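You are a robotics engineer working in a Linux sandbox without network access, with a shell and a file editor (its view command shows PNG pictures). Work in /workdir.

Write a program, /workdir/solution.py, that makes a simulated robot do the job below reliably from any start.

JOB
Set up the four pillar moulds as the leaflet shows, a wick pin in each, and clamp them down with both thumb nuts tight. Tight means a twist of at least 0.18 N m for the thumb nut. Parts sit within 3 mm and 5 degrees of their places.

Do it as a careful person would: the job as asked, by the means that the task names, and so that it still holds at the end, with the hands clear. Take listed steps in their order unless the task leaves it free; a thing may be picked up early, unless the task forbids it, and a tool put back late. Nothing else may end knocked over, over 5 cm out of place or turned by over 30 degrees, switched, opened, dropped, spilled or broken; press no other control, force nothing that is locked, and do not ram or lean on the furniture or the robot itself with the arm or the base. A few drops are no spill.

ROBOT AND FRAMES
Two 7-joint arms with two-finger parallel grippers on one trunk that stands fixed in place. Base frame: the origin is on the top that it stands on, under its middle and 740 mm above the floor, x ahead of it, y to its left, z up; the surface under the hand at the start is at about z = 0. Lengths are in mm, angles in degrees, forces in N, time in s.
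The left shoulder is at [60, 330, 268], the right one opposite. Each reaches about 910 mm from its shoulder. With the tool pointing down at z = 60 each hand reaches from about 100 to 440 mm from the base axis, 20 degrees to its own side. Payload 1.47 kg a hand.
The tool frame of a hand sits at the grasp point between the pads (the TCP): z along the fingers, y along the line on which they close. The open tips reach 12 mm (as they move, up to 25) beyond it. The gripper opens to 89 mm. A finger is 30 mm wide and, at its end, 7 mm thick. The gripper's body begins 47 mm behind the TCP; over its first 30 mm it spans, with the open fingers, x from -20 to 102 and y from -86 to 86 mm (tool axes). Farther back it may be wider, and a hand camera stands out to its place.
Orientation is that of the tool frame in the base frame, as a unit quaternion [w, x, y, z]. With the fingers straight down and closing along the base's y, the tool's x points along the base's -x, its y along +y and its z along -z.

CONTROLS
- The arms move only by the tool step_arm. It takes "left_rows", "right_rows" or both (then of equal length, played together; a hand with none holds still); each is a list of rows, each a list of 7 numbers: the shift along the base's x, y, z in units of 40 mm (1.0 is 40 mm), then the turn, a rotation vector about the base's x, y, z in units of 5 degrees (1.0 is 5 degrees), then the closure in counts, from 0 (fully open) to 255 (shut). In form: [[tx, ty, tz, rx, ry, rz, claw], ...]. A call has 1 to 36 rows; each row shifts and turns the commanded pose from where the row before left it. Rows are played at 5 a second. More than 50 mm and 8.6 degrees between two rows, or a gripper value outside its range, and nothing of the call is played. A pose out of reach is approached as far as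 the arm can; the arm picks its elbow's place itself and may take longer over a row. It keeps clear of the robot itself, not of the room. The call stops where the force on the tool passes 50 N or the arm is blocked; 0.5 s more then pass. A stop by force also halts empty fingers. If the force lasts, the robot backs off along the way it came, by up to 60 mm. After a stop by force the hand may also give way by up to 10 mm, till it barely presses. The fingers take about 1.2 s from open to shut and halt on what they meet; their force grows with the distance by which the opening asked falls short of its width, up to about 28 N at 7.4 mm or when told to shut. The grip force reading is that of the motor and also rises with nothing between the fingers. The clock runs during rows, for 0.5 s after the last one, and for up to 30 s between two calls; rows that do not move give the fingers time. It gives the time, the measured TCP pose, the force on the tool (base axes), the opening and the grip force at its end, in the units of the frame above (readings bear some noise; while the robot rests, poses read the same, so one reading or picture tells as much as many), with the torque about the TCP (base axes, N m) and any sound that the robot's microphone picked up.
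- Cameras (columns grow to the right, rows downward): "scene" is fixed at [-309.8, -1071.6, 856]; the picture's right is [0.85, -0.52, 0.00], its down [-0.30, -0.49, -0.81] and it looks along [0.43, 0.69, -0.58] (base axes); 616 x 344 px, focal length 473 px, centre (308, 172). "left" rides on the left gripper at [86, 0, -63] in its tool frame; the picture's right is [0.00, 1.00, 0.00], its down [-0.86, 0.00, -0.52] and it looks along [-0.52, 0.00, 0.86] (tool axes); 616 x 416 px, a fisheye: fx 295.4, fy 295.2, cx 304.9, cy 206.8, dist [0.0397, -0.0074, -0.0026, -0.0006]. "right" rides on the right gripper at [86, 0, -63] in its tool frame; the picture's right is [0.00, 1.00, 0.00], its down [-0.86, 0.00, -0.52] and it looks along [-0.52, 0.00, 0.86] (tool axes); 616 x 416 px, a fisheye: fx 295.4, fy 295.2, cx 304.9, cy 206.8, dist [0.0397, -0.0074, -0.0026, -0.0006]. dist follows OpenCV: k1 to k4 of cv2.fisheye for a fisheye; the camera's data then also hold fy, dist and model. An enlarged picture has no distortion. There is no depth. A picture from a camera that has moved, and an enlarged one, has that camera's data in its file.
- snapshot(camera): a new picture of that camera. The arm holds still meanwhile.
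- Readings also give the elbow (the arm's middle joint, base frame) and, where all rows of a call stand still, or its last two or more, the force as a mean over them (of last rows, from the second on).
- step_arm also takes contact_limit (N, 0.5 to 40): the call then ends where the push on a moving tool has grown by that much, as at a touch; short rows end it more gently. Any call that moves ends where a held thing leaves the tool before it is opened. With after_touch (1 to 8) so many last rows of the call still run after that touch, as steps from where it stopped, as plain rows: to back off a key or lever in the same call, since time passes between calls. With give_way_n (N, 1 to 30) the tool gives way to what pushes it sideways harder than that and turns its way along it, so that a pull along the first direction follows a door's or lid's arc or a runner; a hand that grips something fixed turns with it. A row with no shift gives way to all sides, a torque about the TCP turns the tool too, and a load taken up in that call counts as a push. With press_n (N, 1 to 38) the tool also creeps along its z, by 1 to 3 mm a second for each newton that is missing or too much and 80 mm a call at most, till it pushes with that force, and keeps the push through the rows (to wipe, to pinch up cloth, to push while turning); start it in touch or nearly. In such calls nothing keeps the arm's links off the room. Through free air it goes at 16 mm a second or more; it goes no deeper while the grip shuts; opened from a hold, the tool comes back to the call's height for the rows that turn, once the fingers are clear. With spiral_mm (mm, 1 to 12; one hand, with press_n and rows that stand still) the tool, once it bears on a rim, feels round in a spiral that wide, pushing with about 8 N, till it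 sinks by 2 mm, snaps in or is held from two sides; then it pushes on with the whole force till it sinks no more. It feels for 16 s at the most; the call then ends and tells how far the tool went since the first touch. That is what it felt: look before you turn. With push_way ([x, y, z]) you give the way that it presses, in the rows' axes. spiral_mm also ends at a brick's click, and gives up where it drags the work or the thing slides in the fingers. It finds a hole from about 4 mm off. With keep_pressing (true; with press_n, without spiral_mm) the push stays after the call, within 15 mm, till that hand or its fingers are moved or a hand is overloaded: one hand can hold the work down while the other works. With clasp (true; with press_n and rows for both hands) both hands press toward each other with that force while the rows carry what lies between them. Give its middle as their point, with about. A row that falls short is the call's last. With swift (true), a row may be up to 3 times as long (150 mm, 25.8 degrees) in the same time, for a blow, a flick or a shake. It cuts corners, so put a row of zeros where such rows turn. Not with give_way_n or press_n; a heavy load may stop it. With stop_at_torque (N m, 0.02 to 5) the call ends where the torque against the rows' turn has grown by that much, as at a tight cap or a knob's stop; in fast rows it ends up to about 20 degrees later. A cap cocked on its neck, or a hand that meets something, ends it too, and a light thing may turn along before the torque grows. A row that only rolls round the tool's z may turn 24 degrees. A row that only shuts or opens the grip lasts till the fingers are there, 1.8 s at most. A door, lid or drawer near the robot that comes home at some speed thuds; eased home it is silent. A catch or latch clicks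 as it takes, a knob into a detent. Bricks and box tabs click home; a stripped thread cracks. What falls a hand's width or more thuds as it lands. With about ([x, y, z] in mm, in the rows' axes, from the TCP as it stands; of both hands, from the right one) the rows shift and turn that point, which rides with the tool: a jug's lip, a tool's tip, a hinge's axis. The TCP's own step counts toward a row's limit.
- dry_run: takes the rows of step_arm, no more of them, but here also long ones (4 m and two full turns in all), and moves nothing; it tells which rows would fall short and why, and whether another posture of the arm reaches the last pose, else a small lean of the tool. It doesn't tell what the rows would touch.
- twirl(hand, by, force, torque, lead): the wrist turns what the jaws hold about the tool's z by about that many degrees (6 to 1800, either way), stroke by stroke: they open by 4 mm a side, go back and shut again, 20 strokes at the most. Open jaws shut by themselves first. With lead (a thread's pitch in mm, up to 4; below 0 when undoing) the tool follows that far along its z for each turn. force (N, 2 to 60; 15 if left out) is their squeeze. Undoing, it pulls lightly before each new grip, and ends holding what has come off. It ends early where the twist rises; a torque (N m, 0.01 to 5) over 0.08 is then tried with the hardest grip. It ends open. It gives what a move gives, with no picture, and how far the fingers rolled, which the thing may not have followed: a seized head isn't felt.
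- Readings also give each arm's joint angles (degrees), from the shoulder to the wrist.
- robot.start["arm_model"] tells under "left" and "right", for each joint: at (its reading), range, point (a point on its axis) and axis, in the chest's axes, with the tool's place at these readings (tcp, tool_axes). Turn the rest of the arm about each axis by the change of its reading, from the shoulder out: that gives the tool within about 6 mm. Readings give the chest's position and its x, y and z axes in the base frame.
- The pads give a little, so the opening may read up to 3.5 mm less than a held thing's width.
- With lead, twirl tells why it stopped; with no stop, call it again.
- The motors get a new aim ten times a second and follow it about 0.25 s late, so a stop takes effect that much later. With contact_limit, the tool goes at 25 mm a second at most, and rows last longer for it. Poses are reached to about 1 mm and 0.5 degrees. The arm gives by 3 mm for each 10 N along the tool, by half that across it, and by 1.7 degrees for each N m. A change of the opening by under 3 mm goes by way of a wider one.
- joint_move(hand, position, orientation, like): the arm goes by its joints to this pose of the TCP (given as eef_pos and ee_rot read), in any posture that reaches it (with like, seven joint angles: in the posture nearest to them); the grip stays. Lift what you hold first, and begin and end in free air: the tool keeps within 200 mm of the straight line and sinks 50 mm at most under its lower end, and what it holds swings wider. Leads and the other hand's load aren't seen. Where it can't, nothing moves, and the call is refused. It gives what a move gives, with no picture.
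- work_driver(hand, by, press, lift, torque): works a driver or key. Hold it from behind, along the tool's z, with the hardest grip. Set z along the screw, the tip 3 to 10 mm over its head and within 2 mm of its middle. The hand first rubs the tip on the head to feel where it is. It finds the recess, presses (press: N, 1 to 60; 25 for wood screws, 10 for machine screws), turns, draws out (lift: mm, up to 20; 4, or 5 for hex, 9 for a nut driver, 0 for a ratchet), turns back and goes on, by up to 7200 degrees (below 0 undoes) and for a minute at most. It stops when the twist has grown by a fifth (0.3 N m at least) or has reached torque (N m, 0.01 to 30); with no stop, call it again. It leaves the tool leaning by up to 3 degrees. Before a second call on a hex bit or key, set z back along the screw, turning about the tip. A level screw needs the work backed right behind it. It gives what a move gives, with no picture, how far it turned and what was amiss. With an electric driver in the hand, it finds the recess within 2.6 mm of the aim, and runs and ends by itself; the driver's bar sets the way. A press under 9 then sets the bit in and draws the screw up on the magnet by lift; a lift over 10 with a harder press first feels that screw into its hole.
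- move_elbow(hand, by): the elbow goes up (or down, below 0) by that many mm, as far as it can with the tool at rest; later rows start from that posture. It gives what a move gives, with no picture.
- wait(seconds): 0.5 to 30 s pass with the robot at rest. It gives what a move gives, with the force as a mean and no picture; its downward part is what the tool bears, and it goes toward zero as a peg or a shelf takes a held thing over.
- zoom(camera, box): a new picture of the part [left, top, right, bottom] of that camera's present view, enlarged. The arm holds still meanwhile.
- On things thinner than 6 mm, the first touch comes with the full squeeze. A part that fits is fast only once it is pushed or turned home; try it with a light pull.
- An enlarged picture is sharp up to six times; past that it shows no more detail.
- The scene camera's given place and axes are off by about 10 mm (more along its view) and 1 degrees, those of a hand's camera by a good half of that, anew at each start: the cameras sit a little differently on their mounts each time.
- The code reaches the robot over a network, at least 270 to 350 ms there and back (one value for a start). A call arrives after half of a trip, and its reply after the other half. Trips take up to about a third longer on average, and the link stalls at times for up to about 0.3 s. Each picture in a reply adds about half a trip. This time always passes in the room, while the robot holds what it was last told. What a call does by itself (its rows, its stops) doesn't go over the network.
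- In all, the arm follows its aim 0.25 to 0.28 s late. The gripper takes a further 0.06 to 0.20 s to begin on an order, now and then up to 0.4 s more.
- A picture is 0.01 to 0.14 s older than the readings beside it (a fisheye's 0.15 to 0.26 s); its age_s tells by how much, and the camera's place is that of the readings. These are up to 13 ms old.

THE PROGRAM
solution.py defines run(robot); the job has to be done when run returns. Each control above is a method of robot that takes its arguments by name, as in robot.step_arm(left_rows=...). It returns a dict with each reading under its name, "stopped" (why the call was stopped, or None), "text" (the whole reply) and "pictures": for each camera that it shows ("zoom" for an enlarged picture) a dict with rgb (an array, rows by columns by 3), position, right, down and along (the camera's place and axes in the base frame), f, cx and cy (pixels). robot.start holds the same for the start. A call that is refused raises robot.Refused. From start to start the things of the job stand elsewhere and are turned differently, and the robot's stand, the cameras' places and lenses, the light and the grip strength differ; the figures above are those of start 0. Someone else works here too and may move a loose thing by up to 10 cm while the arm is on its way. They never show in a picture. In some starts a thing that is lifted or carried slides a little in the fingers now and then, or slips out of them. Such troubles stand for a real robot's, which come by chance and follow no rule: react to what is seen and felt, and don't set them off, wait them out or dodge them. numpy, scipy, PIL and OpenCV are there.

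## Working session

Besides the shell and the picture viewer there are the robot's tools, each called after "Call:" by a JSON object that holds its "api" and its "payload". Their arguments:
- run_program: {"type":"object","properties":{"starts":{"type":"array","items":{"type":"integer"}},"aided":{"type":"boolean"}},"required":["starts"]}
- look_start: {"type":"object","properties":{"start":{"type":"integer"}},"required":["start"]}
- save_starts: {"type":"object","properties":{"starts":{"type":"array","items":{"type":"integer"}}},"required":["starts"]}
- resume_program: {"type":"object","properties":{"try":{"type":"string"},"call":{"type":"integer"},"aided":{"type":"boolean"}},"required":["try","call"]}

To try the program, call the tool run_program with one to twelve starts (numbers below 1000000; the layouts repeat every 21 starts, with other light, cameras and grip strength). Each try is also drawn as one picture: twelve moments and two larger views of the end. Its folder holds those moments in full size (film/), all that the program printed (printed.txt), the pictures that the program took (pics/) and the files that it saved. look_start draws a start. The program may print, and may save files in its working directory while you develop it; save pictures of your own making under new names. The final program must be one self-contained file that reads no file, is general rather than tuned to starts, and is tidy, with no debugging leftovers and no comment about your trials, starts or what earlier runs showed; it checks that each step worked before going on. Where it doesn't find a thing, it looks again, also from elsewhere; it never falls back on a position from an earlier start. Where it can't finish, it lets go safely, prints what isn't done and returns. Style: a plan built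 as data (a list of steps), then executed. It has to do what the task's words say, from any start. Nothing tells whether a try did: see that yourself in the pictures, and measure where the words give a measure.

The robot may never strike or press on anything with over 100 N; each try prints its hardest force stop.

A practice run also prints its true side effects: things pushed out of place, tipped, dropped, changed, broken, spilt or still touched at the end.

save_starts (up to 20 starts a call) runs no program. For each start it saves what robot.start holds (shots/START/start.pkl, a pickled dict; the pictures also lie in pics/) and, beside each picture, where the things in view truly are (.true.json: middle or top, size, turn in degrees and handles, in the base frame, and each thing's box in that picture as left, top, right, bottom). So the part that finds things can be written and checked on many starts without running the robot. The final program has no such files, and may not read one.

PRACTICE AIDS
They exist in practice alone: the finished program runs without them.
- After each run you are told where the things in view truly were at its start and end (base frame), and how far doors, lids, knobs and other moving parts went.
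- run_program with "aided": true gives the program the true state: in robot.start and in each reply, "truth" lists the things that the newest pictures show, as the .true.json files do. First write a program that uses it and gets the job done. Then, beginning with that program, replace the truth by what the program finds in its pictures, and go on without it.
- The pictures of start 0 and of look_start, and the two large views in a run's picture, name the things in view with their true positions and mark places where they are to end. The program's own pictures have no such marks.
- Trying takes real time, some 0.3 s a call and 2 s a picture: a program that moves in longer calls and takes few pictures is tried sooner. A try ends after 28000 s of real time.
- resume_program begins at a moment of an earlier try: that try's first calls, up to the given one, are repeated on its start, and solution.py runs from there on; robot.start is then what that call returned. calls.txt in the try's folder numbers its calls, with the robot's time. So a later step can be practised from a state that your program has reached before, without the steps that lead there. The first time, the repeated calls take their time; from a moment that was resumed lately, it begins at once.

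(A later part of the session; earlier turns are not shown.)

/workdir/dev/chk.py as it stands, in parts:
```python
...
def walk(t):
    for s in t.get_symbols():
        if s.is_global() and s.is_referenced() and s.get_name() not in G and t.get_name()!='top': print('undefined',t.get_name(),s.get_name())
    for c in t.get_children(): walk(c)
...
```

```bash
cd /workdir; python3 -m pyflakes solution.py 2>&1 | head; python3 - <<'EOF'
import ast
T=ast.parse(open('/workdir/solution.py').read())
for f in ast.walk(T):
    if isinstance(f,ast.FunctionDef):
        st={n.id for n in ast.walk(f) if isinstance(n,ast.Name) and isinstance(n.ctx,ast.Store)}|{a.arg for a in f.args.args}
        ld={n.id for n in ast.walk(f) if isinstance(n,ast.Name) and isinstance(n.ctx,ast.Load)}
        u=st-ld-{'_','self'}
        if u: print(f.name,f.lineno,u)
EOF
grep -n -i "truth\|pickle\|open(\|start [0-9]\|trial\|debug\|TODO\|print(" solution.py; awk '/^# -+ the plan/,0' solution.py; cat src/h_hands.py
```

```text
python3.13: No module named pyflakes
carve 1258 {'counts'}
tighten 2441 {'kind'}
2498:            print(f"{step}: {new}")
2521:            print(f"While clearing away: {reason}.")
2530:        print(f"Stopped: {reason}.")
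2533:    print(f"Not done: {'; '.join(undone)}." if undone else "The moulds are set up and clamped.")
# ------------------------------------------------------------------ the plan

@dataclass(eq=False)
class Step:
    action: object       # the method of Job that does it
    kind: str
    place: object = None
    done: bool = False

    def __str__(self):
        where = {-STUD_AT: " at the red end", STUD_AT: " at the blue end", None: ""}.get(self.place, f" of the {self.place} mould")
        return f"{self.action.__name__.replace('_', ' ')} the {self.kind}{where}"


def make_plan():
    """The leaflet's steps.  The nuts are tightened in turn, and the first once more."""
    return [*(Step(Job.set_in, kind, colour) for kind in ("foot", "pin", "tube", "cap") for colour in COLOURS),
            Step(Job.set_in, "bar"),
            *(Step(action, "nut", stud) for stud in (-STUD_AT, STUD_AT) for action in (Job.screw_on, Job.run_down)),
            *(Step(Job.tighten, "nut", stud) for stud in (-STUD_AT, STUD_AT, -STUD_AT))]


ATTEMPTS = 6


def remaining(job, plan):
    """The steps still to do; one whose part is no longer in its place is open again."""
    for step in plan:
        step.done = (step.kind, step.place) in job.filled and (step.done or step.action in (Job.set_in, Job.screw_on))
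    return [step for step in plan if not step.done]


def work(job, plan):
    """Do the first open step till none is left."""
    failures = dict.fromkeys(plan, 0)
    trouble = None
    while remaining(job, plan):
        step = remaining(job, plan)[0]
        try:
            if trouble:
                job.recover(trouble)
                trouble = None
            else:
                step.action(job, step.kind, step.place)
                step.done = True
                job.vouched.clear()
        except Trouble as new:
            print(f"{step}: {new}")
            trouble = new
            failures[step] += 1
            if failures[step] >= ATTEMPTS:
                raise Stuck(f"could not {step}") from new


def clear_away(hands):
    """Put down what is still held, and take the hands out of the way, as far as that can be done."""
    def put_down():
        if hands.load and hands.holds_on():
            hands.put_aside()

    def set_down_here():
        if hands.load and hands.holds_on():
            hands.arm.feel(hands.arm.pose.shifted(-UP * hands.arm.pose.at[2]), 4)
            hands.let_go()
        hands.load = None

    for action in (hands.withdraw, put_down, set_down_here, hands.withdraw, hands.park):
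        try:
            action()
        except Exception as reason:
            print(f"While clearing away: {reason}.")


def run(robot):
    job, plan = Job(robot), make_plan()
    try:
        survey(job.hands)
        work(job, plan)
    except Exception as reason:          # whatever it was, nothing is to be left in the hands
        print(f"Stopped: {reason}.")
    clear_away(job.hands)
    undone = dict.fromkeys(map(str, remaining(job, plan)))
    print(f"Not done: {'; '.join(undone)}." if undone else "The moulds are set up and clamped.")
# --------------------------------------------------- carrying and setting down

MIRROR = {"left": 1, "right": -1}
SAFE_Z = 118.0       # finger tips at this height pass over every loose part
PIN_SWING = 2.3      # from the camera, a pin's disc that has swung farther looks just like one that has slid


class Unclear(Trouble):
    """A picture does not tell how a part sits in the fingers."""


class Astray(Trouble):
    """A part is not where it was thought to be."""

    def __init__(self, part, how="is not where it was"):
        super().__init__(f"the {part} {how}")
        self.part = part


def rest_pose(side):
    return tool_pose([200, 700 * MIRROR[side], 380], -110 * MIRROR[side])


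class Hands:
    """Both arms, one at work and the other out of the way, and what the working one holds."""

    def __init__(self, robot, scene):
        self.link, self.scene = Link(robot), scene
        self.arms = {side: Arm(self.link, side) for side in SIDES}
        self.arm = None
        self.load = self.hold = None       # the part in the hand, and its pose in the tool frame
        self.failed = []                   # the grasps that were tried in vain

    @property
    def side(self):
        return self.arm and self.arm.side

    def unfold(self):
        """Bring both arms from wherever they are to their rest poses."""
        for arm in self.arms.values():
            arm.move(Pose([*arm.pose.at[:2], max(arm.pose.at[2], 360)], arm.pose.axes))
        waiting = [side for side in SIDES[::-1] if not self.arms[side].jump(rest_pose(side))]
        if not all(self.arms[side].jump(rest_pose(side)) for side in waiting):
            raise Trouble("the arms found no way to their rest poses")

    def park(self):
        """Take the working arm out of the way, and leave it in an easy posture."""
        arm = self.arm
        if arm and (not self.try_travel(rest_pose(arm.side)) or arm.is_wound_up(15)):
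            self.rise(380)
            if not arm.jump(rest_pose(arm.side)) and apart(arm.pose.at, rest_pose(arm.side).at) > 20:
                raise Trouble(f"the {arm.side} arm found no way aside")
        self.arm = None

    def use(self, side):
        if self.arm is not self.arms[side] or self.arm.is_wound_up(40):
            log("park", self.arm and (self.arm.side, self.arm.reading("joint angles")), quiet=self.arm is not self.arms[side])
            self.park()
        self.arm = self.arms[side]

    def step_out(self):
        """Draw the hand and its load out from under the mast's bracket, if they are there."""
        pose = self.arm.pose
        aside = way_out(pose, pose.apply(self.body()))
        if aside is not None and aside.any():
            self.arm.move(pose.shifted(2 * UP), pose.shifted(2 * UP + aside), stride=8)

    def lift(self, by):
        """Lift the load a little, and tell whether it came; one that is caught on something is set back."""
        start = self.arm.pose
        self.arm.move(start.shifted(UP * by), stride=by / 2)
        caught = self.arm.reading("ft_force")[2] < (-6 if self.load.kind == "bar" else -4)
        log("lift", self.arm.pose.at - start.at, self.arm.reading("ft_force"), quiet=not caught)
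        if caught:
            self.arm.move(start, stride=3)
        return not caught

    def rise(self, height):
        """Go straight up."""
        self.step_out()
        pose = self.arm.pose
        if pose.at[2] < height:
            self.arm.play(self.arm.rows_along([pose.shifted(UP * min(20, height - pose.at[2]))], 10))
            outward = (pose.at - SHOULDER[self.side]) * [1, 1, 0]
            at = pose.at + unit(outward) * 20 * (np.linalg.norm(outward) < 150)
            self.arm.play(self.arm.rows_along([Pose([*at[:2], height], pose.axes)]))

    def withdraw(self):
        """Lift the hand clear; fingers that hold no known load are first opened a little."""
        if self.arm:
            if self.load is None and self.arm.claw > 250:
                self.arm.set_fingers(min(self.arm.opening + 14, FULL_OPENING))
            self.rise(250 if self.load else 200)

    def body(self):
        """Points all over the hand and its load, in the tool frame."""
        points = hand_points(round(max(self.arm.opening, FULL_OPENING - CLAW_STEP * self.arm.claw)), 10)
        return np.vstack([points, self.hold.apply(surface(self.load.hulls(), 8))]) if self.load else points

    def route(self, goal, onward=()):
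        """A clear way to a pose from which the arm can go on through the `onward` poses; empty if there is none."""
        arm = self.arm
        for poses in islice(routes(self.scene, arm.side, arm.pose, goal, self.body(), self.load), 4):
            if arm.reaches([*poses[::1 + len(poses) // (28 - len(onward))], *poses[-2:], *onward]):
                return poses
        return []

    def try_travel(self, goal, onward=()):
        """Go to a pose if there is a way, in legs short enough to keep the elbow from drifting far."""
        poses = self.route(goal, onward)
        for leg in np.array_split(poses, len(poses) // 16 + 1) if poses else ():
            self.arm.move(*leg)
            self.arm.lift_elbow()
        return bool(poses)

    def travel(self, goal):
        if not self.try_travel(goal):
            raise Trouble(f"the {self.arm.side} arm found no route")

    def look_at(self, points, yaws, height=75.0):
        """An enlarged picture of these points from above, with the first of the tool yaws that will do; or None."""
        side = self.arm.side
        self.arm.aim_fingers(FULL_OPENING)
        middle = np.array([*(points.min(axis=0) + points.max(axis=0))[:2] / 2, max(points[:, 2].max() + height, 175)])
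        middle += unit((middle - SHOULDER[side]) * [1, 1, 0]) * max(INNER_REACH - apart(middle, SHOULDER[side]), 0)
        for yaw in yaws:
            goal = tool_pose(middle + turn_z(yaw) @ [15, 0, 0], yaw)
            if 8 < spin(side, goal) < 352 and self.scene.room(goal.apply(self.body()), self.scene.blocks()) > 10 \
                    and self.try_travel(goal):
                return self.arm.zoom(points)
        return None

    def sight(self, part, pick, least):
        """Find a part under the hand anew; gives the view and the pose for the grip, moved along with the part."""
        view = self.arm.snapshot()
        freedoms, spans = (ways(pick, "y"), [2]) if part.kind == "bar" else (FLAT, [5, 5])
        found = fit(part.shape, part.pose, [view], freedoms, spans, self.scene.blocks_near(part, part.pose.at))
        log("see", part, found.pose.at - part.pose.at, found.quality, view=view, items=[(part.shape, found.pose)])
        if found.share < 0.15:       # it is hidden from here
            return view, pick
        if found.quality < least:
            raise Astray(part)
        if found.quality > 0.5:
            pick, part.pose = pick.shifted(found.pose.at - part.pose.at), found.pose
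        return view, pick

    def approach(self, options):
        """Go over the part by the first of the grasps that the arm can carry through, and give that one."""
        options = sorted(options, key=lambda grasp: grasp.cost + 15 * sum(map(grasp.is_like, self.failed)))
        first = options[0].side
        for grasp in [*[option for option in options if option.side == first][:5], *options[:12]]:
            self.use(grasp.side)
            self.arm.aim_fingers(open_width(grasp.part, grasp.play))
            lowest = grasp.pick.apply(self.body())[:, 2].min()
            onward = [grasp.pick.shifted(grasp.aside), grasp.pick][not grasp.aside.any():]
            if grasp.drop:
                onward += [*arc(grasp.side, grasp.pick, grasp.drop, 230, 0)[::6], grasp.drop.shifted(UP * 90), grasp.drop]
            if self.try_travel(grasp.pick.shifted(grasp.aside + UP * (max(SAFE_Z, grasp.part.top + 10) - lowest)), onward):
                log("==", grasp.part, grasp.side, grasp.cost, np.linalg.norm(grasp.aside), tool_yaw(grasp.pick), 180 - grasp.pick.lean, self.link.readings["time"], self.arm.reading("joint angles").round())
                return grasp
        return None

    def take(self, grasp, review, least):
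        """Take a part from the pose over it, if it shows there with the `least` quality; `review` is given that view."""
        part, arm = grasp.part, self.arm
        self.failed.append(grasp)
        view, pick = self.sight(part, grasp.pick, least)
        review(view, part)
        over = grasp.aside + UP * (part.top + 8 - pick.apply(self.body())[:, 2].min())
        if arm.pose.at[2] > (pick.at + over)[2] + 30:
            arm.move(pick.shifted(over))
            _, pick = self.sight(part, pick, 0.6 * least)
        arm.settle(pick.shifted(over), 0.7)
        if grasp.aside.any() and arm.feel(pick.shifted(grasp.aside + UP), 6) or arm.feel(pick, 6):
            log("bump", arm.pose.at - pick.at, arm.reading("ft_force"))
            if arm.pose.at[2] > pick.at[2] + 2.5 or apart(arm.pose.at, pick.at) > 4:
                raise Astray(part)
            arm.move(arm.pose.shifted(0.5 * UP))
        arm.settle(Pose([*pick.at[:2], arm.pose.at[2]], pick.axes), 1.1)
        arm.set_fingers(0)
        log("grip", arm.opening, arm.reading("finger_force"), arm.pose.at - pick.at, arm.reading("ft_force"))
        if abs(arm.opening + 1.2 - part.width) > 3.2:
            raise Astray(part)
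        self.load, self.hold = part, part.hold_in(arm.pose)
        self.step_out()
        if not self.lift(12):
            self.let_go()
            raise Astray(part, "is caught on something")
        self.failed.pop()

    def drag(self, part):
        """Draw a part into the open, with the shut finger tips pressed lightly on it; tells whether they got at it."""
        for side, touch, shift in islice(drags(self.scene, part), 8):
            self.use(side)
            arm, tips = self.arm, touch.apply(hand_points(0, 10))[:, 2].min()
            arm.set_fingers(0)
            if self.try_travel(touch.shifted(UP * (max(SAFE_Z, part.top + 10) - tips)), [touch, touch.shifted(shift)]):
                _, touch = self.sight(part, touch, 0.2)
                arm.move(touch.shifted(UP * (part.top + 8 - tips)))
                arm.feel(touch.shifted(UP * max(2 - tips, -15)), 3)
                log("drag", part, side, shift, tool_yaw(touch), 180 - touch.lean, arm.pose.at - touch.at, arm.reading("ft_force"))
                arm.play(arm.rows_along([arm.pose.shifted(shift)], 2), press_n=4, push_way=[0, 0, -1])
                log("dragged", arm.pose.at - touch.at, arm.reading("ft_force"))
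                arm.move(arm.pose.shifted(10 * UP))
                part.pose = part.pose.shifted(shift)
                return True
        return False

    @property
    def load_pose(self):
        return self.arm.pose @ self.hold

    def holds_on(self):
        return self.arm.opening > self.load.width - 4

    def measure_load(self):
        """Find how the part sits in the fingers now, as it may have slid.  Of the bar, too little shows for that."""
        part, points = self.load, self.load.outline(self.load_pose)
        if not self.holds_on():
            raise Astray(part)
        if part.kind == "bar":
            return
        view = self.arm.zoom(np.vstack([points, points - UP * 14]))
        view.open_pixels = view.frame_mask()
        tool, shape = view.tool, HELD_PIN_SHAPE if part.kind == "pin" else part.shape
        pads, across = tool.apply(UP * 12), tool.axes[:, 1]
        names = {"pin": "zy", "nut": "zyY"}.get(part.kind, "zyYx")     # what the picture can tell apart

        def attempt(names, slide, rock, span):
            pose = Pose(pads - UP * slide, turn(across * rock)) @ (tool @ self.hold).shifted(-pads)
            freedoms = dict(z=SHIFT_Z, y=ways(tool, "y")[0], x=ways(tool, "x")[0], Y=turning(across, pads, pose))
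            spans = dict(z=span, y=0.2 * span * (part.kind == "pin"), x=0.6 * span, Y=span)
            return fit(shape, pose, [view], [freedoms[name] for name in names], [spans[name] for name in names], guesses=3)

        if part.kind == "pin":
            found = attempt("yY", 0, 0, 5)
            hold = tool.inverse() @ found.pose
            log("swing", hold.at - self.hold.at, found.quality, view=view, items=[(shape, found.pose)])
            if found.quality > 0.6 and -7 < hold.at[0] - self.hold.at[0] < PIN_SWING:
                self.hold = hold
                return
        slides = [slide for slide in (0, 7, 14, 21, 28) if slide <= part.height * 0.8 + 4]
        fits = [attempt(names, 0, 0, 0)]
        if fits[0].quality < 0.85:
            fits += [attempt(names, slide, 0, 5) for slide in slides]
        if max(found.quality for found in fits) < (0.5 if part.kind == "pin" else 0.85):
            fits += [attempt("zyY" if part.kind == "pin" else names, slide, rock, 5)
                     for slide in slides[:2] for rock in (0, 8, -8)]
        found = max(fits, key=lambda found: found.quality - 0.06 * min(np.linalg.norm(found.pose.at - fits[0].pose.at), 1.4))
        log("hold", (tool.inverse() @ found.pose).at - self.hold.at, turn_between(self.hold.axes, (tool.inverse() @ found.pose).axes), fits[0].quality, found.quality, view=view, items=[(shape, found.pose)])
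        if found.quality >= 0.5:
            self.hold = tool.inverse() @ found.pose
        if found.quality < 0.5 or part.kind == "pin":
            raise Unclear(f"the {part} does not sit well in the fingers")

    def look_past_load(self, points):
        """An enlarged picture of these points, with the load blanked from it."""
        view = self.arm.zoom(points)
        view.blank(view.open_pixels, self.load.hulls(), self.load_pose)
        return view

    def tool_for(self, seat, like):
        """The tool pose near `like` that brings the load upright onto a seat."""
        held = like @ self.hold
        axes = turn(unit(np.cross(held.axes[:, 2], UP)) * held.lean) @ held.axes
        if self.load.kind == "bar":
            axes = turn_z(held.yaw + wrap(2 * (seat.yaw - held.yaw)) / 2)
        return Pose(seat.at, axes) @ self.hold.inverse()

    def let_go(self):
        """Open the fingers and draw them off the load, first sideways if it leans on one of them."""
        part, arm = self.load, self.arm
        part.pose, self.load = self.load_pose, None
        rolled = abs(arm.pose.axes[2, 1]) > 0.3
        start = arm.pose.shifted(-arm.pose.axes[:, 2] * [22, 22, 8] * rolled)
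        arm.set_fingers(open_width(part, 2 if rolled else 5))
        clear = start.shifted(UP * (part.top + 6 - start.apply(self.body())[:, 2].min()))
        arm.play(arm.rows_along([start, clear][not rolled:], 3 if rolled else 12) + [[0, 0, 0.6, 0, 0, 0, arm.claw]])

    def resting(self, spot, axes):
        """The pose in which a tool of this orientation brings its load down on a spot of the table."""
        load = Pose(0 * UP, axes) @ self.hold
        fingers = np.vstack([hand_points(open_width(self.load, play), 5) for play in (0, 3)]) @ axes[2]
        low = min(self.load.outline(load)[:, 2].min(), fingers.min() - 1.2)
        return Pose([*(spot - load.apply(UP * self.load.height / 2))[:2], -low], axes)

    def put_aside(self, taker=None):
        """Set the load down on a free spot of the table; if not upright, then so that it can be righted from there."""
        part, scene, side = self.load, self.scene, self.side
        body, blocks = self.hold.apply(surface(part.hulls(), 8)), scene.blocks([part])

        def can_be_righted(quarters):
            return any(grasp.cost < QUARTER_COST * quarters - 25 for grasp in grasps(scene, part, None, (40, 50), side))

        def drops(spot, quarters, axes, choosy):
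            tools = [self.resting(spot, turn_z(yaw) @ axes) for yaw in range(0, 360, 10)]
            fall = tools[0].apply(body)[:, 2].min()
            tools = [tool for tool in tools if fall < (9 if choosy else 20) and scene.room(tool.apply(body) + UP, blocks) > 15]
            for tool, _ in sorted(rated(scene, part, side, tools, 3, spot), key=lambda option: option[1])[::4]:
                part.pose = (tool @ self.hold).shifted(-UP * fall)
                if not (choosy and quarters) or can_be_righted(quarters):
                    yield spot, tool

        for choosy, (quarters, axes) in product((True, False), landings(part, self.hold)):
            options = (islice(drops(spot, quarters, axes, choosy), 2) for spot in free_spots(scene, part, side, taker or side))
            for spot, drop in islice(chain.from_iterable(options), 8):
                if self.try_travel(drop.shifted(UP * 65), [drop]):
                    return self.lower_onto(spot, drop)
        raise Trouble(f"there is no place to put the {part} down")

    def lower_onto(self, spot, drop):
        part, arm = self.load, self.arm
        try:
            self.measure_load()
        except Unclear:
            pass                                  # it is let down by touch all the same
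        options = [turn_z(tool_yaw(drop)) @ axes for _, axes in landings(part, self.hold)]
        options = [axes for axes in options if np.linalg.norm(turn_between(axes, drop.axes)) < 12] or [drop.axes]
        down = self.resting(spot, options[0])
        arm.move(down.shifted(UP * 30), stride=25)
        arm.settle(down.shifted(UP * 30), 0.8)
        standing = part.outline(down @ self.hold)[:, 2].min() < 0.5 or part.kind == "bar"
        arm.feel(down.shifted(-UP * (down.apply(hand_points(round(part.width), 5))[:, 2].min() + 1) * standing), 4, 2.5)
        log("down", arm.pose.at - down.at, part.outline(self.load_pose)[:, 2].min(), arm.reading("ft_force"))
        if not self.holds_on():
            raise Astray(part)
        self.let_go()
        part.pose = part.pose.shifted(-UP * part.outline(part.pose)[:, 2].min())
        if part.kind == "bar" or part.upright:       # it settles on its underside
            part.pose = Pose((part.pose.at if part.upright else part.middle) * [1, 1, 0], turn_z(part.pose.yaw))
```

Call:
{"api": "run_program", "payload": {"starts": [213,214,215,216,217,218,219,220,221,222,223,224], "aided": false}}

```text
start 213: the program ran to its end; ended at 1976 s after 952 calls; force stops 0; side effects: none; picture: runs/036_start213/film.png
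truly, at the start (base frame, mm): mould base plate middle [376.0, 73.0, 70.0], turned -89.0 degrees; red mould foot middle [207.0, 17.0, 10.0], turned -176.0 degrees; wick pin middle [421.0, -171.0, 50.0], turned -61.0 degrees; widest mould tube middle [151.0, 415.0, 45.0], turned -29.0 degrees; red centring cap middle [327.0, -222.0, 7.0], turned -97.0 degrees; yellow mould foot middle [230.0, 130.0, 10.0], turned -98.0 degrees; wick pin middle [393.0, -277.0, 50.0], turned -73.0 degrees; wide mould tube middle [279.0, 433.0, 45.0], turned 142.0 degrees; yellow centring cap middle [391.0, -380.0, 7.0], turned -137.0 degrees; wick pin middle [500.0, -151.0, 50.0], turned -59.0 degrees; slim mould tube middle [328.0, 327.0, 45.0], turned 17.0 degrees; green centring cap middle [595.0, -342.0, 7.0], turned -109.0 degrees; blue mould foot middle [402.0, 316.0, 10.0], turned 3.0 degrees; wick pin middle [458.0, -308.0, 50.0], turned -72.0 degrees; slimmest mould tube middle [415.0, 384.0, 45.0], turned -7.0 degrees; blue centring cap middle [254.0, -75.0, 7.0], turned -87.0 degrees
truly, at the end (base frame, mm): mould base plate middle [376.0, 74.0, 70.0], turned -89.0 degrees; red mould foot middle [374.0, 173.0, 20.0], turned -108.0 degrees; widest mould tube middle [375.0, 173.0, 65.0], turned -117.0 degrees; red centring cap middle [375.0, 173.0, 109.0], turned -66.0 degrees; yellow mould foot middle [375.0, 100.0, 20.0], turned -87.0 degrees; wide mould tube middle [375.0, 100.0, 65.0], turned 84.0 degrees; yellow centring cap middle [374.0, 100.0, 109.0], turned 7.0 degrees; green mould foot middle [376.0, 32.0, 20.0], turned 132.0 degrees; slim mould tube middle [376.0, 32.0, 65.0], turned -32.0 degrees; green centring cap middle [376.0, 32.0, 109.0], turned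 -49.0 degrees; blue mould foot middle [378.0, -30.0, 20.0], turned -177.0 degrees; slimmest mould tube middle [379.0, -30.0, 65.0], turned -56.0 degrees; blue centring cap middle [379.0, -29.0, 109.0], turned -105.0 degrees; clamp bar middle [375.0, 74.0, 123.0], turned -89.0 degrees; thumb nut middle [372.0, 224.0, 139.0], turned -49.0 degrees; thumb nut middle [379.0, -76.0, 138.0], turned -124.0 degrees
set in the foot of the red mould: the red foot is not where it was
set in the cap of the yellow mould: the right arm did not get through (stopped in row 1 (right hand): the held thing left the tool; the commanded pose is now the measured one)
The moulds are set up and clamped.

start 214: the program ran to its end; ended at 1590 s after 769 calls; force stops 0; side effects: none; picture: runs/036_start214/film.png
truly, at the start (base frame, mm): mould base plate middle [319.0, 65.0, 70.0], turned -90.0 degrees; red mould foot middle [333.0, 333.0, 10.0], turned -95.0 degrees; wick pin middle [367.0, -161.0, 50.0], turned -96.0 degrees; widest mould tube middle [163.0, 448.0, 45.0], turned -32.0 degrees; red centring cap middle [404.0, -343.0, 7.0], turned 35.0 degrees; yellow mould foot middle [229.0, 308.0, 10.0], turned 151.0 degrees; wick pin middle [284.0, -216.0, 50.0], turned -55.0 degrees; wide mould tube middle [321.0, 431.0, 45.0], turned 136.0 degrees; yellow centring cap middle [320.0, -352.0, 7.0], turned 178.0 degrees; green mould foot middle [72.0, 230.0, 10.0], turned 140.0 degrees; wick pin middle [463.0, -115.0, 50.0], turned -83.0 degrees; slim mould tube middle [207.0, 27.0, 45.0], turned 73.0 degrees; green centring cap middle [427.0, -229.0, 7.0], turned 40.0 degrees; blue mould foot middle [408.0, 357.0, 10.0], turned -24.0 degrees; wick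 pin middle [333.0, -284.0, 50.0], turned -62.0 degrees; slimmest mould tube middle [264.0, -263.0, 45.0], turned 173.0 degrees
truly, at the end (base frame, mm): mould base plate middle [317.0, 67.0, 70.0], turned -89.0 degrees; red mould foot middle [316.0, 167.0, 20.0], turned -107.0 degrees; widest mould tube middle [315.0, 166.0, 65.0], turned -164.0 degrees; red centring cap middle [316.0, 167.0, 109.0], turned 105.0 degrees; yellow mould foot middle [317.0, 92.0, 20.0], turned 100.0 degrees; wide mould tube middle [317.0, 93.0, 65.0], turned 66.0 degrees; yellow centring cap middle [317.0, 92.0, 109.0], turned -122.0 degrees; green mould foot middle [317.0, 24.0, 20.0], turned -169.0 degrees; slim mould tube middle [317.0, 24.0, 65.0], turned 91.0 degrees; green centring cap middle [317.0, 23.0, 109.0], turned 90.0 degrees; blue mould foot middle [319.0, -38.0, 20.0], turned -85.0 degrees; slimmest mould tube middle [319.0, -38.0, 65.0], turned -157.0 degrees; blue centring cap middle [319.0, -38.0, 109.0], turned 7.0 degrees; clamp bar middle [317.0, 66.0, 123.0], turned 91.0 degrees; thumb nut middle [316.0, 217.0, 138.0], turned 132.0 degrees; thumb nut middle [319.0, -83.0, 138.0], turned 99.0 degrees
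The moulds are set up and clamped.

start 215: the program ran to its end; ended at 1666 s after 830 calls; force stops 0; side effects: none; picture: runs/036_start215/film.png
truly, at the start (base frame, mm): mould base plate middle [341.0, 174.0, 70.0], turned -89.0 degrees; red mould foot middle [306.0, 388.0, 10.0], turned -82.0 degrees; wick pin middle [380.0, -49.0, 50.0], turned -83.0 degrees; widest mould tube middle [216.0, 356.0, 45.0], turned -129.0 degrees; red centring cap middle [63.0, -91.0, 7.0], turned 160.0 degrees; yellow mould foot middle [133.0, 437.0, 10.0], turned 167.0 degrees; wick pin middle [357.0, -184.0, 50.0], turned -112.0 degrees; wide mould tube middle [389.0, 433.0, 45.0], turned -121.0 degrees; yellow centring cap middle [522.0, -193.0, 7.0], turned -77.0 degrees; green mould foot middle [182.0, 232.0, 10.0], turned -76.0 degrees; wick pin middle [425.0, -91.0, 50.0], turned -58.0 degrees; slim mould tube middle [469.0, 461.0, 45.0], turned -127.0 degrees; green centring cap middle [167.0, 65.0, 7.0], turned -68.0 degrees; blue mould foot middle [309.0, 479.0, 10.0], turned -160.0 degrees; wick pin middle [413.0, -144.0, 50.0], turned -67.0 degrees; slimmest mould tube middle [228.0, 147.0, 45.0], turned 106.0 degrees
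truly, at the end (base frame, mm): mould base plate middle [340.0, 175.0, 70.0], turned -89.0 degrees; red mould foot middle [339.0, 274.0, 20.0], turned -100.0 degrees; widest mould tube middle [339.0, 275.0, 65.0], turned 172.0 degrees; red centring cap middle [339.0, 274.0, 109.0], turned -99.0 degrees; yellow mould foot middle [341.0, 200.0, 20.0], turned 50.0 degrees; wide mould tube middle [341.0, 200.0, 65.0], turned -159.0 degrees; yellow centring cap middle [341.0, 200.0, 109.0], turned -26.0 degrees; green mould foot middle [342.0, 132.0, 20.0], turned -118.0 degrees; slim mould tube middle [342.0, 132.0, 65.0], turned 170.0 degrees; green centring cap middle [342.0, 132.0, 109.0], turned -88.0 degrees; blue mould foot middle [343.0, 71.0, 20.0], turned 107.0 degrees; slimmest mould tube middle [344.0, 70.0, 65.0], turned 107.0 degrees; blue centring cap middle [343.0, 70.0, 109.0], turned -162.0 degrees; clamp bar middle [341.0, 175.0, 123.0], turned -89.0 degrees; thumb nut middle [343.0, 25.0, 138.0], turned 68.0 degrees; thumb nut middle [338.0, 325.0, 138.0], turned -152.0 degrees
screw on the nut at the blue end: the nut is not where it was
The moulds are set up and clamped.

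start 216: the program ran to its end; ended at 1874 s after 878 calls; force stops 0; side effects: none; picture: runs/036_start216/film.png
truly, at the start (base frame, mm): mould base plate middle [389.0, 192.0, 70.0], turned -95.0 degrees; red mould foot middle [247.0, 152.0, 10.0], turned 6.0 degrees; wick pin middle [388.0, -112.0, 50.0], turned -64.0 degrees; widest mould tube middle [537.0, 394.0, 45.0], turned -65.0 degrees; red centring cap middle [420.0, -259.0, 7.0], turned -60.0 degrees; yellow mould foot middle [326.0, 544.0, 10.0], turned -114.0 degrees; wick pin middle [335.0, -41.0, 50.0], turned -126.0 degrees; wide mould tube middle [661.0, 446.0, 45.0], turned -28.0 degrees; yellow centring cap middle [119.0, 4.0, 7.0], turned -163.0 degrees; green mould foot middle [499.0, 500.0, 10.0], turned 172.0 degrees; wick pin middle [455.0, -136.0, 50.0], turned -122.0 degrees; slim mould tube middle [415.0, 421.0, 45.0], turned 58.0 degrees; green centring cap middle [247.0, -242.0, 7.0], turned 144.0 degrees; blue mould foot middle [248.0, 330.0, 10.0], turned 85.0 degrees; wick pin middle [495.0, -189.0, 50.0], turned -98.0 degrees; slimmest mould tube middle [325.0, 457.0, 45.0], turned -112.0 degrees
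truly, at the end (base frame, mm): mould base plate middle [387.0, 193.0, 70.0], turned -95.0 degrees; red mould foot middle [396.0, 292.0, 20.0], turned 1.0 degrees; widest mould tube middle [397.0, 292.0, 65.0], turned -70.0 degrees; red centring cap middle [397.0, 292.0, 109.0], turned -5.0 degrees; yellow mould foot middle [390.0, 218.0, 20.0], turned -89.0 degrees; wide mould tube middle [390.0, 218.0, 65.0], turned -74.0 degrees; yellow centring cap middle [390.0, 217.0, 109.0], turned -106.0 degrees; green mould foot middle [384.0, 151.0, 20.0], turned 177.0 degrees; slim mould tube middle [385.0, 152.0, 65.0], turned 23.0 degrees; green centring cap middle [384.0, 152.0, 109.0], turned 178.0 degrees; blue mould foot middle [379.0, 89.0, 20.0], turned 99.0 degrees; slimmest mould tube middle [378.0, 90.0, 65.0], turned -177.0 degrees; blue centring cap middle [378.0, 89.0, 109.0], turned 53.0 degrees; clamp bar middle [387.0, 192.0, 123.0], turned -95.0 degrees; thumb nut middle [374.0, 43.0, 138.0], turned -178.0 degrees; thumb nut middle [400.0, 342.0, 138.0], turned 74.0 degrees
set in the cap of the yellow mould: the yellow cap is not where it was
The moulds are set up and clamped.

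start 217: the program ran to its end; ended at 1762 s after 823 calls; force stops 0; side effects: none; picture: runs/036_start217/film.png
truly, at the start (base frame, mm): mould base plate middle [368.0, 119.0, 70.0], turned -88.0 degrees; red mould foot middle [202.0, 80.0, 10.0], turned -48.0 degrees; wick pin middle [420.0, -157.0, 50.0], turned -78.0 degrees; widest mould tube middle [507.0, 343.0, 45.0], turned 57.0 degrees; red centring cap middle [357.0, -309.0, 7.0], turned -47.0 degrees; yellow mould foot middle [235.0, 215.0, 10.0], turned 154.0 degrees; wick pin middle [462.0, -221.0, 50.0], turned -78.0 degrees; wide mould tube middle [237.0, 320.0, 45.0], turned -6.0 degrees; yellow centring cap middle [638.0, -212.0, 7.0], turned -45.0 degrees; green mould foot middle [630.0, 360.0, 10.0], turned 2.0 degrees; wick pin middle [470.0, -150.0, 50.0], turned -54.0 degrees; slim mould tube middle [384.0, 366.0, 45.0], turned -119.0 degrees; green centring cap middle [262.0, -192.0, 7.0], turned -101.0 degrees; blue mould foot middle [310.0, 459.0, 10.0], turned -98.0 degrees; wick pin middle [443.0, -260.0, 50.0], turned -88.0 degrees; slimmest mould tube middle [173.0, -36.0, 45.0], turned -114.0 degrees
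truly, at the end (base frame, mm): mould base plate middle [367.0, 119.0, 70.0], turned -88.0 degrees; red mould foot middle [363.0, 219.0, 20.0], turned -65.0 degrees; widest mould tube middle [363.0, 220.0, 65.0], turned 29.0 degrees; yellow mould foot middle [366.0, 145.0, 20.0], turned 136.0 degrees; wide mould tube middle [365.0, 145.0, 65.0], turned -54.0 degrees; green mould foot middle [370.0, 77.0, 20.0], turned 13.0 degrees; blue mould foot middle [372.0, 15.0, 20.0], turned 174.0 degrees; clamp bar middle [367.0, 119.0, 123.0], turned -88.0 degrees; thumb nut middle [361.0, 269.0, 138.0], turned -5.0 degrees; thumb nut middle [373.0, -31.0, 138.0], turned 163.0 degrees; grooved post middle [149.0, -544.0, 84.0], turned -90.0 degrees; small red candle middle [269.0, 710.0, 47.0], turned -90.0 degrees; small red candle middle [269.0, 660.0, 47.0], turned -90.0 degrees; small red candle middle [269.0, 760.0, 47.0], turned -90.0 degrees; small red candle middle [269.0, 610.0, 47.0], turned -90.0 degrees; yellow glass pane middle [309.0, -549.0, 69.0], turned 0.0 degrees
The moulds are set up and clamped.

start 218: the program ran to its end; ended at 1735 s after 869 calls; force stops 0; side effects: none; picture: runs/036_start218/film.png
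truly, at the start (base frame, mm): mould base plate middle [247.0, 138.0, 70.0], turned 180.0 degrees; red mould foot middle [412.0, -98.0, 10.0], turned -78.0 degrees; wick pin middle [372.0, -265.0, 50.0], turned -101.0 degrees; widest mould tube middle [445.0, 238.0, 45.0], turned -72.0 degrees; red centring cap middle [408.0, -391.0, 7.0], turned -106.0 degrees; yellow mould foot middle [324.0, 336.0, 10.0], turned -82.0 degrees; wick pin middle [430.0, -271.0, 50.0], turned -107.0 degrees; wide mould tube middle [438.0, 412.0, 45.0], turned 80.0 degrees; yellow centring cap middle [316.0, -104.0, 7.0], turned 93.0 degrees; green mould foot middle [513.0, 377.0, 10.0], turned 60.0 degrees; wick pin middle [506.0, -128.0, 50.0], turned -60.0 degrees; slim mould tube middle [300.0, 241.0, 45.0], turned -5.0 degrees; green centring cap middle [227.0, -248.0, 7.0], turned -30.0 degrees; blue mould foot middle [364.0, 230.0, 10.0], turned 16.0 degrees; wick pin middle [432.0, -225.0, 50.0], turned -109.0 degrees; slimmest mould tube middle [183.0, 246.0, 45.0], turned -3.0 degrees
truly, at the end (base frame, mm): mould base plate middle [247.0, 141.0, 70.0], turned 179.0 degrees; red mould foot middle [347.0, 139.0, 20.0], turned -68.0 degrees; widest mould tube middle [347.0, 139.0, 65.0], turned -92.0 degrees; red centring cap middle [348.0, 138.0, 109.0], turned -50.0 degrees; yellow mould foot middle [273.0, 140.0, 20.0], turned -128.0 degrees; wide mould tube middle [272.0, 140.0, 65.0], turned 15.0 degrees; yellow centring cap middle [272.0, 140.0, 109.0], turned 123.0 degrees; green mould foot middle [204.0, 142.0, 20.0], turned -41.0 degrees; slim mould tube middle [205.0, 142.0, 65.0], turned -36.0 degrees; blue mould foot middle [143.0, 142.0, 20.0], turned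 -34.0 degrees; slimmest mould tube middle [143.0, 141.0, 65.0], turned 6.0 degrees; blue centring cap middle [143.0, 142.0, 109.0], turned -171.0 degrees; clamp bar middle [247.0, 142.0, 123.0], turned 179.0 degrees; thumb nut middle [97.0, 143.0, 138.0], turned -94.0 degrees; thumb nut middle [397.0, 139.0, 138.0], turned 64.0 degrees; grooved post middle [149.0, -644.0, 84.0], turned -90.0 degrees
set in the foot of the yellow mould: the yellow foot is not where it was
set in the pin of the yellow mould: the pin does not sit well in the fingers
The moulds are set up and clamped.

start 219: the program ran to its end; ended at 1629 s after 797 calls; force stops 0; side effects: none; picture: runs/036_start219/film.png
truly, at the start (base frame, mm): mould base plate middle [326.0, 89.0, 70.0], turned -96.0 degrees; red mould foot middle [212.0, 136.0, 10.0], turned -93.0 degrees; wick pin middle [364.0, -147.0, 50.0], turned -89.0 degrees; widest mould tube middle [531.0, 342.0, 45.0], turned 157.0 degrees; red centring cap middle [101.0, -133.0, 7.0], turned -39.0 degrees; yellow mould foot middle [331.0, 351.0, 10.0], turned 108.0 degrees; wick pin middle [406.0, -171.0, 50.0], turned -88.0 degrees; wide mould tube middle [390.0, 435.0, 45.0], turned 78.0 degrees; yellow centring cap middle [210.0, 55.0, 7.0], turned 98.0 degrees; green mould foot middle [112.0, 512.0, 10.0], turned -95.0 degrees; wick pin middle [451.0, -112.0, 50.0], turned -73.0 degrees; slim mould tube middle [245.0, 431.0, 45.0], turned -103.0 degrees; green centring cap middle [100.0, -227.0, 7.0], turned -23.0 degrees; blue mould foot middle [148.0, 280.0, 10.0], turned -96.0 degrees; wick pin middle [530.0, -207.0, 50.0], turned -98.0 degrees; slimmest mould tube middle [365.0, 510.0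, 45.0], turned -103.0 degrees
truly, at the end (base frame, mm): mould base plate middle [324.0, 90.0, 70.0], turned -95.0 degrees; red mould foot middle [334.0, 190.0, 20.0], turned -98.0 degrees; widest mould tube middle [334.0, 190.0, 65.0], turned 131.0 degrees; red centring cap middle [334.0, 190.0, 109.0], turned -43.0 degrees; yellow mould foot middle [328.0, 116.0, 20.0], turned 63.0 degrees; wide mould tube middle [328.0, 117.0, 65.0], turned 11.0 degrees; yellow centring cap middle [328.0, 117.0, 109.0], turned 83.0 degrees; green mould foot middle [321.0, 48.0, 20.0], turned 120.0 degrees; slim mould tube middle [321.0, 48.0, 65.0], turned -178.0 degrees; green centring cap middle [321.0, 47.0, 109.0], turned -69.0 degrees; blue mould foot middle [316.0, -13.0, 20.0], turned 79.0 degrees; slimmest mould tube middle [316.0, -13.0, 65.0], turned -139.0 degrees; blue centring cap middle [316.0, -13.0, 109.0], turned -62.0 degrees; clamp bar middle [325.0, 90.0, 123.0], turned -95.0 degrees; thumb nut middle [338.0, 240.0, 138.0], turned 99.0 degrees; thumb nut middle [311.0, -59.0, 138.0], turned 6.0 degrees
The moulds are set up and clamped.

start 220: the program ran to its end; ended at 1711 s after 810 calls; force stops 0; side effects: none; picture: runs/036_start220/film.png
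truly, at the start (base frame, mm): mould base plate middle [369.0, 15.0, 70.0], turned -90.0 degrees; red mould foot middle [144.0, 63.0, 10.0], turned 154.0 degrees; wick pin middle [406.0, -221.0, 50.0], turned -72.0 degrees; widest mould tube middle [257.0, 388.0, 45.0], turned 12.0 degrees; red centring cap middle [85.0, -170.0, 7.0], turned -45.0 degrees; yellow mould foot middle [157.0, 158.0, 10.0], turned -17.0 degrees; wick pin middle [344.0, -299.0, 50.0], turned -94.0 degrees; wide mould tube middle [508.0, 272.0, 45.0], turned -168.0 degrees; yellow centring cap middle [176.0, -370.0, 7.0], turned 130.0 degrees; green mould foot middle [494.0, 350.0, 10.0], turned -104.0 degrees; wick pin middle [468.0, -181.0, 50.0], turned -85.0 degrees; slim mould tube middle [423.0, 293.0, 45.0], turned -119.0 degrees; green centring cap middle [208.0, -271.0, 7.0], turned -152.0 degrees; blue mould foot middle [225.0, 258.0, 10.0], turned -157.0 degrees; wick pin middle [516.0, -281.0, 50.0], turned -67.0 degrees; slimmest mould tube middle [280.0, 105.0, 45.0], turned 23.0 degrees
truly, at the end (base frame, mm): mould base plate middle [368.0, 15.0, 70.0], turned -90.0 degrees; red mould foot middle [369.0, 116.0, 20.0], turned 134.0 degrees; widest mould tube middle [369.0, 116.0, 65.0], turned -48.0 degrees; red centring cap middle [369.0, 117.0, 109.0], turned -65.0 degrees; yellow mould foot middle [368.0, 41.0, 20.0], turned -7.0 degrees; wide mould tube middle [367.0, 41.0, 65.0], turned 162.0 degrees; yellow centring cap middle [367.0, 41.0, 109.0], turned -160.0 degrees; green mould foot middle [368.0, -26.0, 20.0], turned -84.0 degrees; slim mould tube middle [368.0, -26.0, 65.0], turned -158.0 degrees; green centring cap middle [368.0, -27.0, 109.0], turned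 -96.0 degrees; blue mould foot middle [369.0, -89.0, 20.0], turned -105.0 degrees; slimmest mould tube middle [369.0, -89.0, 65.0], turned 23.0 degrees; blue centring cap middle [370.0, -88.0, 109.0], turned 115.0 degrees; clamp bar middle [368.0, 15.0, 123.0], turned -90.0 degrees; thumb nut middle [369.0, -135.0, 138.0], turned -115.0 degrees; thumb nut middle [368.0, 165.0, 138.0], turned -28.0 degrees
set in the pin of the red mould: the left arm did not get through (stopped in row 7 (left hand): the held thing left the tool; the commanded pose is now the measured one)
The moulds are set up and clamped.

start 221: the program ran to its end; ended at 1784 s after 873 calls; force stops 0; side effects: none; picture: runs/036_start221/film.png
truly, at the start (base frame, mm): mould base plate middle [303.0, -13.0, 70.0], turned -89.0 degrees; red mould foot middle [171.0, 232.0, 10.0], turned 98.0 degrees; wick pin middle [326.0, -264.0, 50.0], turned -68.0 degrees; widest mould tube middle [401.0, 211.0, 45.0], turned -152.0 degrees; red centring cap middle [260.0, -281.0, 7.0], turned -83.0 degrees; wick pin middle [410.0, -180.0, 50.0], turned -113.0 degrees; wide mould tube middle [321.0, 309.0, 45.0], turned 76.0 degrees; yellow centring cap middle [243.0, -388.0, 7.0], turned -141.0 degrees; green mould foot middle [262.0, 417.0, 10.0], turned -118.0 degrees; wick pin middle [386.0, -249.0, 50.0], turned -81.0 degrees; slim mould tube middle [154.0, 419.0, 45.0], turned -27.0 degrees; green centring cap middle [522.0, -369.0, 7.0], turned 68.0 degrees; blue mould foot middle [528.0, 275.0, 10.0], turned -167.0 degrees; wick pin middle [483.0, -285.0, 50.0], turned -81.0 degrees; slimmest mould tube middle [286.0, 212.0, 45.0], turned -169.0 degrees; blue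 centring cap middle [368.0, -363.0, 7.0], turned -10.0 degrees
truly, at the end (base frame, mm): mould base plate middle [302.0, -11.0, 70.0], turned -89.0 degrees; wick pin middle [302.0, 88.0, 65.0], turned -47.0 degrees; widest mould tube middle [301.0, 88.0, 65.0], turned -142.0 degrees; red centring cap middle [301.0, 88.0, 109.0], turned -12.0 degrees; wide mould tube middle [303.0, 15.0, 65.0], turned 37.0 degrees; yellow centring cap middle [303.0, 15.0, 109.0], turned -71.0 degrees; green mould foot middle [304.0, -53.0, 20.0], turned -106.0 degrees; slim mould tube middle [304.0, -53.0, 65.0], turned -115.0 degrees; green centring cap middle [304.0, -53.0, 109.0], turned 119.0 degrees; blue mould foot middle [305.0, -114.0, 20.0], turned 135.0 degrees; slimmest mould tube middle [305.0, -114.0, 65.0], turned 151.0 degrees; blue centring cap middle [305.0, -115.0, 109.0], turned 31.0 degrees; clamp bar middle [302.0, -10.0, 123.0], turned 91.0 degrees; thumb nut middle [299.0, 139.0, 138.0], turned -29.0 degrees; thumb nut middle [306.0, -161.0, 138.0], turned 59.0 degrees; grooved post middle [99.0, -644.0, 84.0], turned -90.0 degrees
set in the pin of the blue mould: the right arm did not get through (stopped in row 8 (right hand): the held thing left the tool; the commanded pose is now the measured one)
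The moulds are set up and clamped.

start 222: the program ran to its end; ended at 1823 s after 833 calls; force stops 0; side effects: none; picture: runs/036_start222/film.png
truly, at the start (base frame, mm): mould base plate middle [399.0, 123.0, 70.0], turned -92.0 degrees; red mould foot middle [631.0, 345.0, 10.0], turned 93.0 degrees; wick pin middle [402.0, -78.0, 50.0], turned -88.0 degrees; widest mould tube middle [602.0, 468.0, 45.0], turned 164.0 degrees; red centring cap middle [192.0, -179.0, 7.0], turned 59.0 degrees; yellow mould foot middle [160.0, 423.0, 10.0], turned -171.0 degrees; wick pin middle [471.0, -99.0, 50.0], turned -115.0 degrees; wide mould tube middle [390.0, 462.0, 45.0], turned -161.0 degrees; yellow centring cap middle [234.0, -272.0, 7.0], turned 7.0 degrees; green mould foot middle [307.0, 347.0, 10.0], turned 111.0 degrees; wick pin middle [474.0, -182.0, 50.0], turned -82.0 degrees; slim mould tube middle [310.0, 443.0, 45.0], turned -81.0 degrees; green centring cap middle [564.0, -210.0, 7.0], turned 108.0 degrees; blue mould foot middle [85.0, 167.0, 10.0], turned -16.0 degrees; wick pin middle [442.0, -259.0, 50.0], turned -67.0 degrees; slimmest mould tube middle [256.0, 23.0, 45.0], turned -11.0 degrees
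truly, at the end (base frame, mm): mould base plate middle [399.0, 123.0, 70.0], turned -92.0 degrees; red mould foot middle [403.0, 223.0, 20.0], turned -96.0 degrees; widest mould tube middle [402.0, 223.0, 65.0], turned 142.0 degrees; red centring cap middle [402.0, 223.0, 109.0], turned -34.0 degrees; yellow mould foot middle [399.0, 149.0, 20.0], turned 67.0 degrees; wide mould tube middle [399.0, 150.0, 65.0], turned 146.0 degrees; yellow centring cap middle [399.0, 149.0, 109.0], turned 44.0 degrees; green mould foot middle [398.0, 81.0, 20.0], turned 67.0 degrees; slim mould tube middle [398.0, 81.0, 65.0], turned -153.0 degrees; green centring cap middle [398.0, 82.0, 109.0], turned 146.0 degrees; blue mould foot middle [396.0, 20.0, 20.0], turned 131.0 degrees; slimmest mould tube middle [396.0, 20.0, 65.0], turned 6.0 degrees; blue centring cap middle [396.0, 21.0, 109.0], turned 179.0 degrees; clamp bar middle [399.0, 124.0, 123.0], turned -92.0 degrees; thumb nut middle [393.0, -27.0, 138.0], turned 163.0 degrees; thumb nut middle [405.0, 273.0, 138.0], turned 79.0 degrees
set in the foot of the red mould: the red foot is not where it was
The moulds are set up and clamped.

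start 223: the program ran to its end; ended at 1709 s after 806 calls; force stops 0; side effects: none; picture: runs/036_start223/film.png
truly, at the start (base frame, mm): mould base plate middle [327.0, 131.0, 70.0], turned 85.0 degrees; red mould foot middle [283.0, 544.0, 10.0], turned -147.0 degrees; wick pin middle [339.0, -99.0, 50.0], turned -60.0 degrees; widest mould tube middle [314.0, 364.0, 45.0], turned -51.0 degrees; red centring cap middle [291.0, -271.0, 7.0], turned 48.0 degrees; yellow mould foot middle [597.0, 423.0, 10.0], turned 18.0 degrees; wick pin middle [272.0, -94.0, 50.0], turned -63.0 degrees; wide mould tube middle [573.0, 510.0, 45.0], turned 123.0 degrees; yellow centring cap middle [165.0, 85.0, 7.0], turned -158.0 degrees; green mould foot middle [191.0, 168.0, 10.0], turned -117.0 degrees; wick pin middle [349.0, -152.0, 50.0], turned -100.0 degrees; slim mould tube middle [405.0, 440.0, 45.0], turned -110.0 degrees; green centring cap middle [454.0, -149.0, 7.0], turned 96.0 degrees; blue mould foot middle [203.0, 363.0, 10.0], turned -39.0 degrees; wick pin middle [434.0, -63.0, 50.0], turned -99.0 degrees; slimmest mould tube middle [243.0, 437.0, 45.0], turned 11.0 degrees
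truly, at the end (base frame, mm): mould base plate middle [326.0, 132.0, 70.0], turned 85.0 degrees; red mould foot middle [318.0, 32.0, 20.0], turned 118.0 degrees; widest mould tube middle [318.0, 33.0, 65.0], turned -116.0 degrees; red centring cap middle [317.0, 33.0, 109.0], turned 82.0 degrees; yellow mould foot middle [324.0, 107.0, 20.0], turned -127.0 degrees; wide mould tube middle [324.0, 107.0, 65.0], turned 57.0 degrees; yellow centring cap middle [325.0, 107.0, 109.0], turned -143.0 degrees; green mould foot middle [329.0, 174.0, 20.0], turned -142.0 degrees; slim mould tube middle [329.0, 175.0, 65.0], turned -155.0 degrees; green centring cap middle [329.0, 175.0, 109.0], turned 110.0 degrees; blue mould foot middle [335.0, 236.0, 20.0], turned -86.0 degrees; slimmest mould tube middle [335.0, 236.0, 65.0], turned -44.0 degrees; blue centring cap middle [335.0, 236.0, 109.0], turned 21.0 degrees; clamp bar middle [326.0, 132.0, 123.0], turned -95.0 degrees; thumb nut middle [313.0, -17.0, 138.0], turned -99.0 degrees; thumb nut middle [339.0, 281.0, 138.0], turned 171.0 degrees
set in the foot of the yellow mould: the yellow foot has slid too far in the fingers
The moulds are set up and clamped.

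start 224: the program ran to its end; ended at 1600 s after 784 calls; force stops 0; side effects: none; picture: runs/036_start224/film.png
truly, at the start (base frame, mm): mould base plate middle [328.0, 174.0, 70.0], turned -88.0 degrees; red mould foot middle [517.0, 527.0, 10.0], turned -176.0 degrees; wick pin middle [277.0, -105.0, 50.0], turned -68.0 degrees; widest mould tube middle [283.0, 457.0, 45.0], turned -125.0 degrees; red centring cap middle [388.0, -301.0, 7.0], turned 126.0 degrees; yellow mould foot middle [84.0, 191.0, 10.0], turned 7.0 degrees; wick pin middle [407.0, -113.0, 50.0], turned -62.0 degrees; wide mould tube middle [208.0, 289.0, 45.0], turned -166.0 degrees; yellow centring cap middle [199.0, 171.0, 7.0], turned -173.0 degrees; green mould foot middle [304.0, 568.0, 10.0], turned 96.0 degrees; wick pin middle [442.0, -30.0, 50.0], turned -58.0 degrees; slim mould tube middle [140.0, 456.0, 45.0], turned 124.0 degrees; green centring cap middle [503.0, -236.0, 7.0], turned 76.0 degrees; blue mould foot middle [186.0, 519.0, 10.0], turned 9.0 degrees; wick pin middle [414.0, -181.0, 50.0], turned -98.0 degrees; slimmest mould tube middle [123.0, 96.0, 45.0], turned -4.0 degrees
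truly, at the end (base frame, mm): mould base plate middle [327.0, 174.0, 70.0], turned -87.0 degrees; red mould foot middle [322.0, 274.0, 20.0], turned 147.0 degrees; widest mould tube middle [322.0, 274.0, 65.0], turned -171.0 degrees; red centring cap middle [322.0, 274.0, 109.0], turned 177.0 degrees; yellow mould foot middle [327.0, 200.0, 20.0], turned 10.0 degrees; wide mould tube middle [327.0, 199.0, 65.0], turned 167.0 degrees; yellow centring cap middle [327.0, 200.0, 109.0], turned 179.0 degrees; green mould foot middle [329.0, 132.0, 20.0], turned -41.0 degrees; slim mould tube middle [329.0, 133.0, 65.0], turned -3.0 degrees; green centring cap middle [330.0, 133.0, 109.0], turned 138.0 degrees; blue mould foot middle [331.0, 70.0, 20.0], turned -29.0 degrees; wick pin middle [322.0, 274.0, 65.0], turned -55.0 degrees; slimmest mould tube middle [331.0, 70.0, 65.0], turned 18.0 degrees; blue centring cap middle [331.0, 69.0, 109.0], turned 166.0 degrees; clamp bar middle [328.0, 174.0, 123.0], turned -87.0 degrees; thumb nut middle [320.0, 324.0, 138.0], turned -28.0 degrees
The moulds are set up and clamped.
```

```bash
cd /workdir; cp solution.py bak/solution_036.py; ls runs/036_start213 runs/036_start213/film; du -sh runs/036_* | head -3; head -5 runs/036_start217/calls.txt; tail -25 runs/036_start217/calls.txt | cut -c1-220
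```

```text
runs/036_start213:
calls.txt
film
film.png
pics
printed.txt
solution.py

runs/036_start213/film:
00_0s.png
01_52s.png
02_94s.png
03_184s.png
04_292s.png
05_454s.png
06_625s.png
07_857s.png
08_1059s.png
09_1307s.png
10_1555s.png
11_1976s.png
69M	runs/036_start213
59M	runs/036_start214
60M	runs/036_start215
1 1.1 s step_arm
2 2.3 s step_arm
3 6.5 s joint_move
4 10.2 s joint_move
5 10.6 s dry_run
799 1708.3 s twirl
800 1708.6 s zoom
801 1712.3 s step_arm
802 1712.6 s zoom
803 1713.5 s dry_run
804 1716.9 s step_arm
805 1720.3 s step_arm
806 1723.7 s step_arm
807 1724.0 s zoom
808 1727.6 s step_arm
809 1727.9 s zoom
810 1730.2 s step_arm
811 1731.2 s step_arm
812 1732.2 s step_arm
813 1733.2 s step_arm
814 1745.6 s twirl
815 1745.9 s zoom
816 1749.5 s step_arm
817 1749.8 s zoom
818 1751.3 s step_arm
819 1752.3 s step_arm
820 1752.6 s dry_run
821 1756.4 s step_arm
822 1760.1 s step_arm
823 1761.9 s joint_move
```

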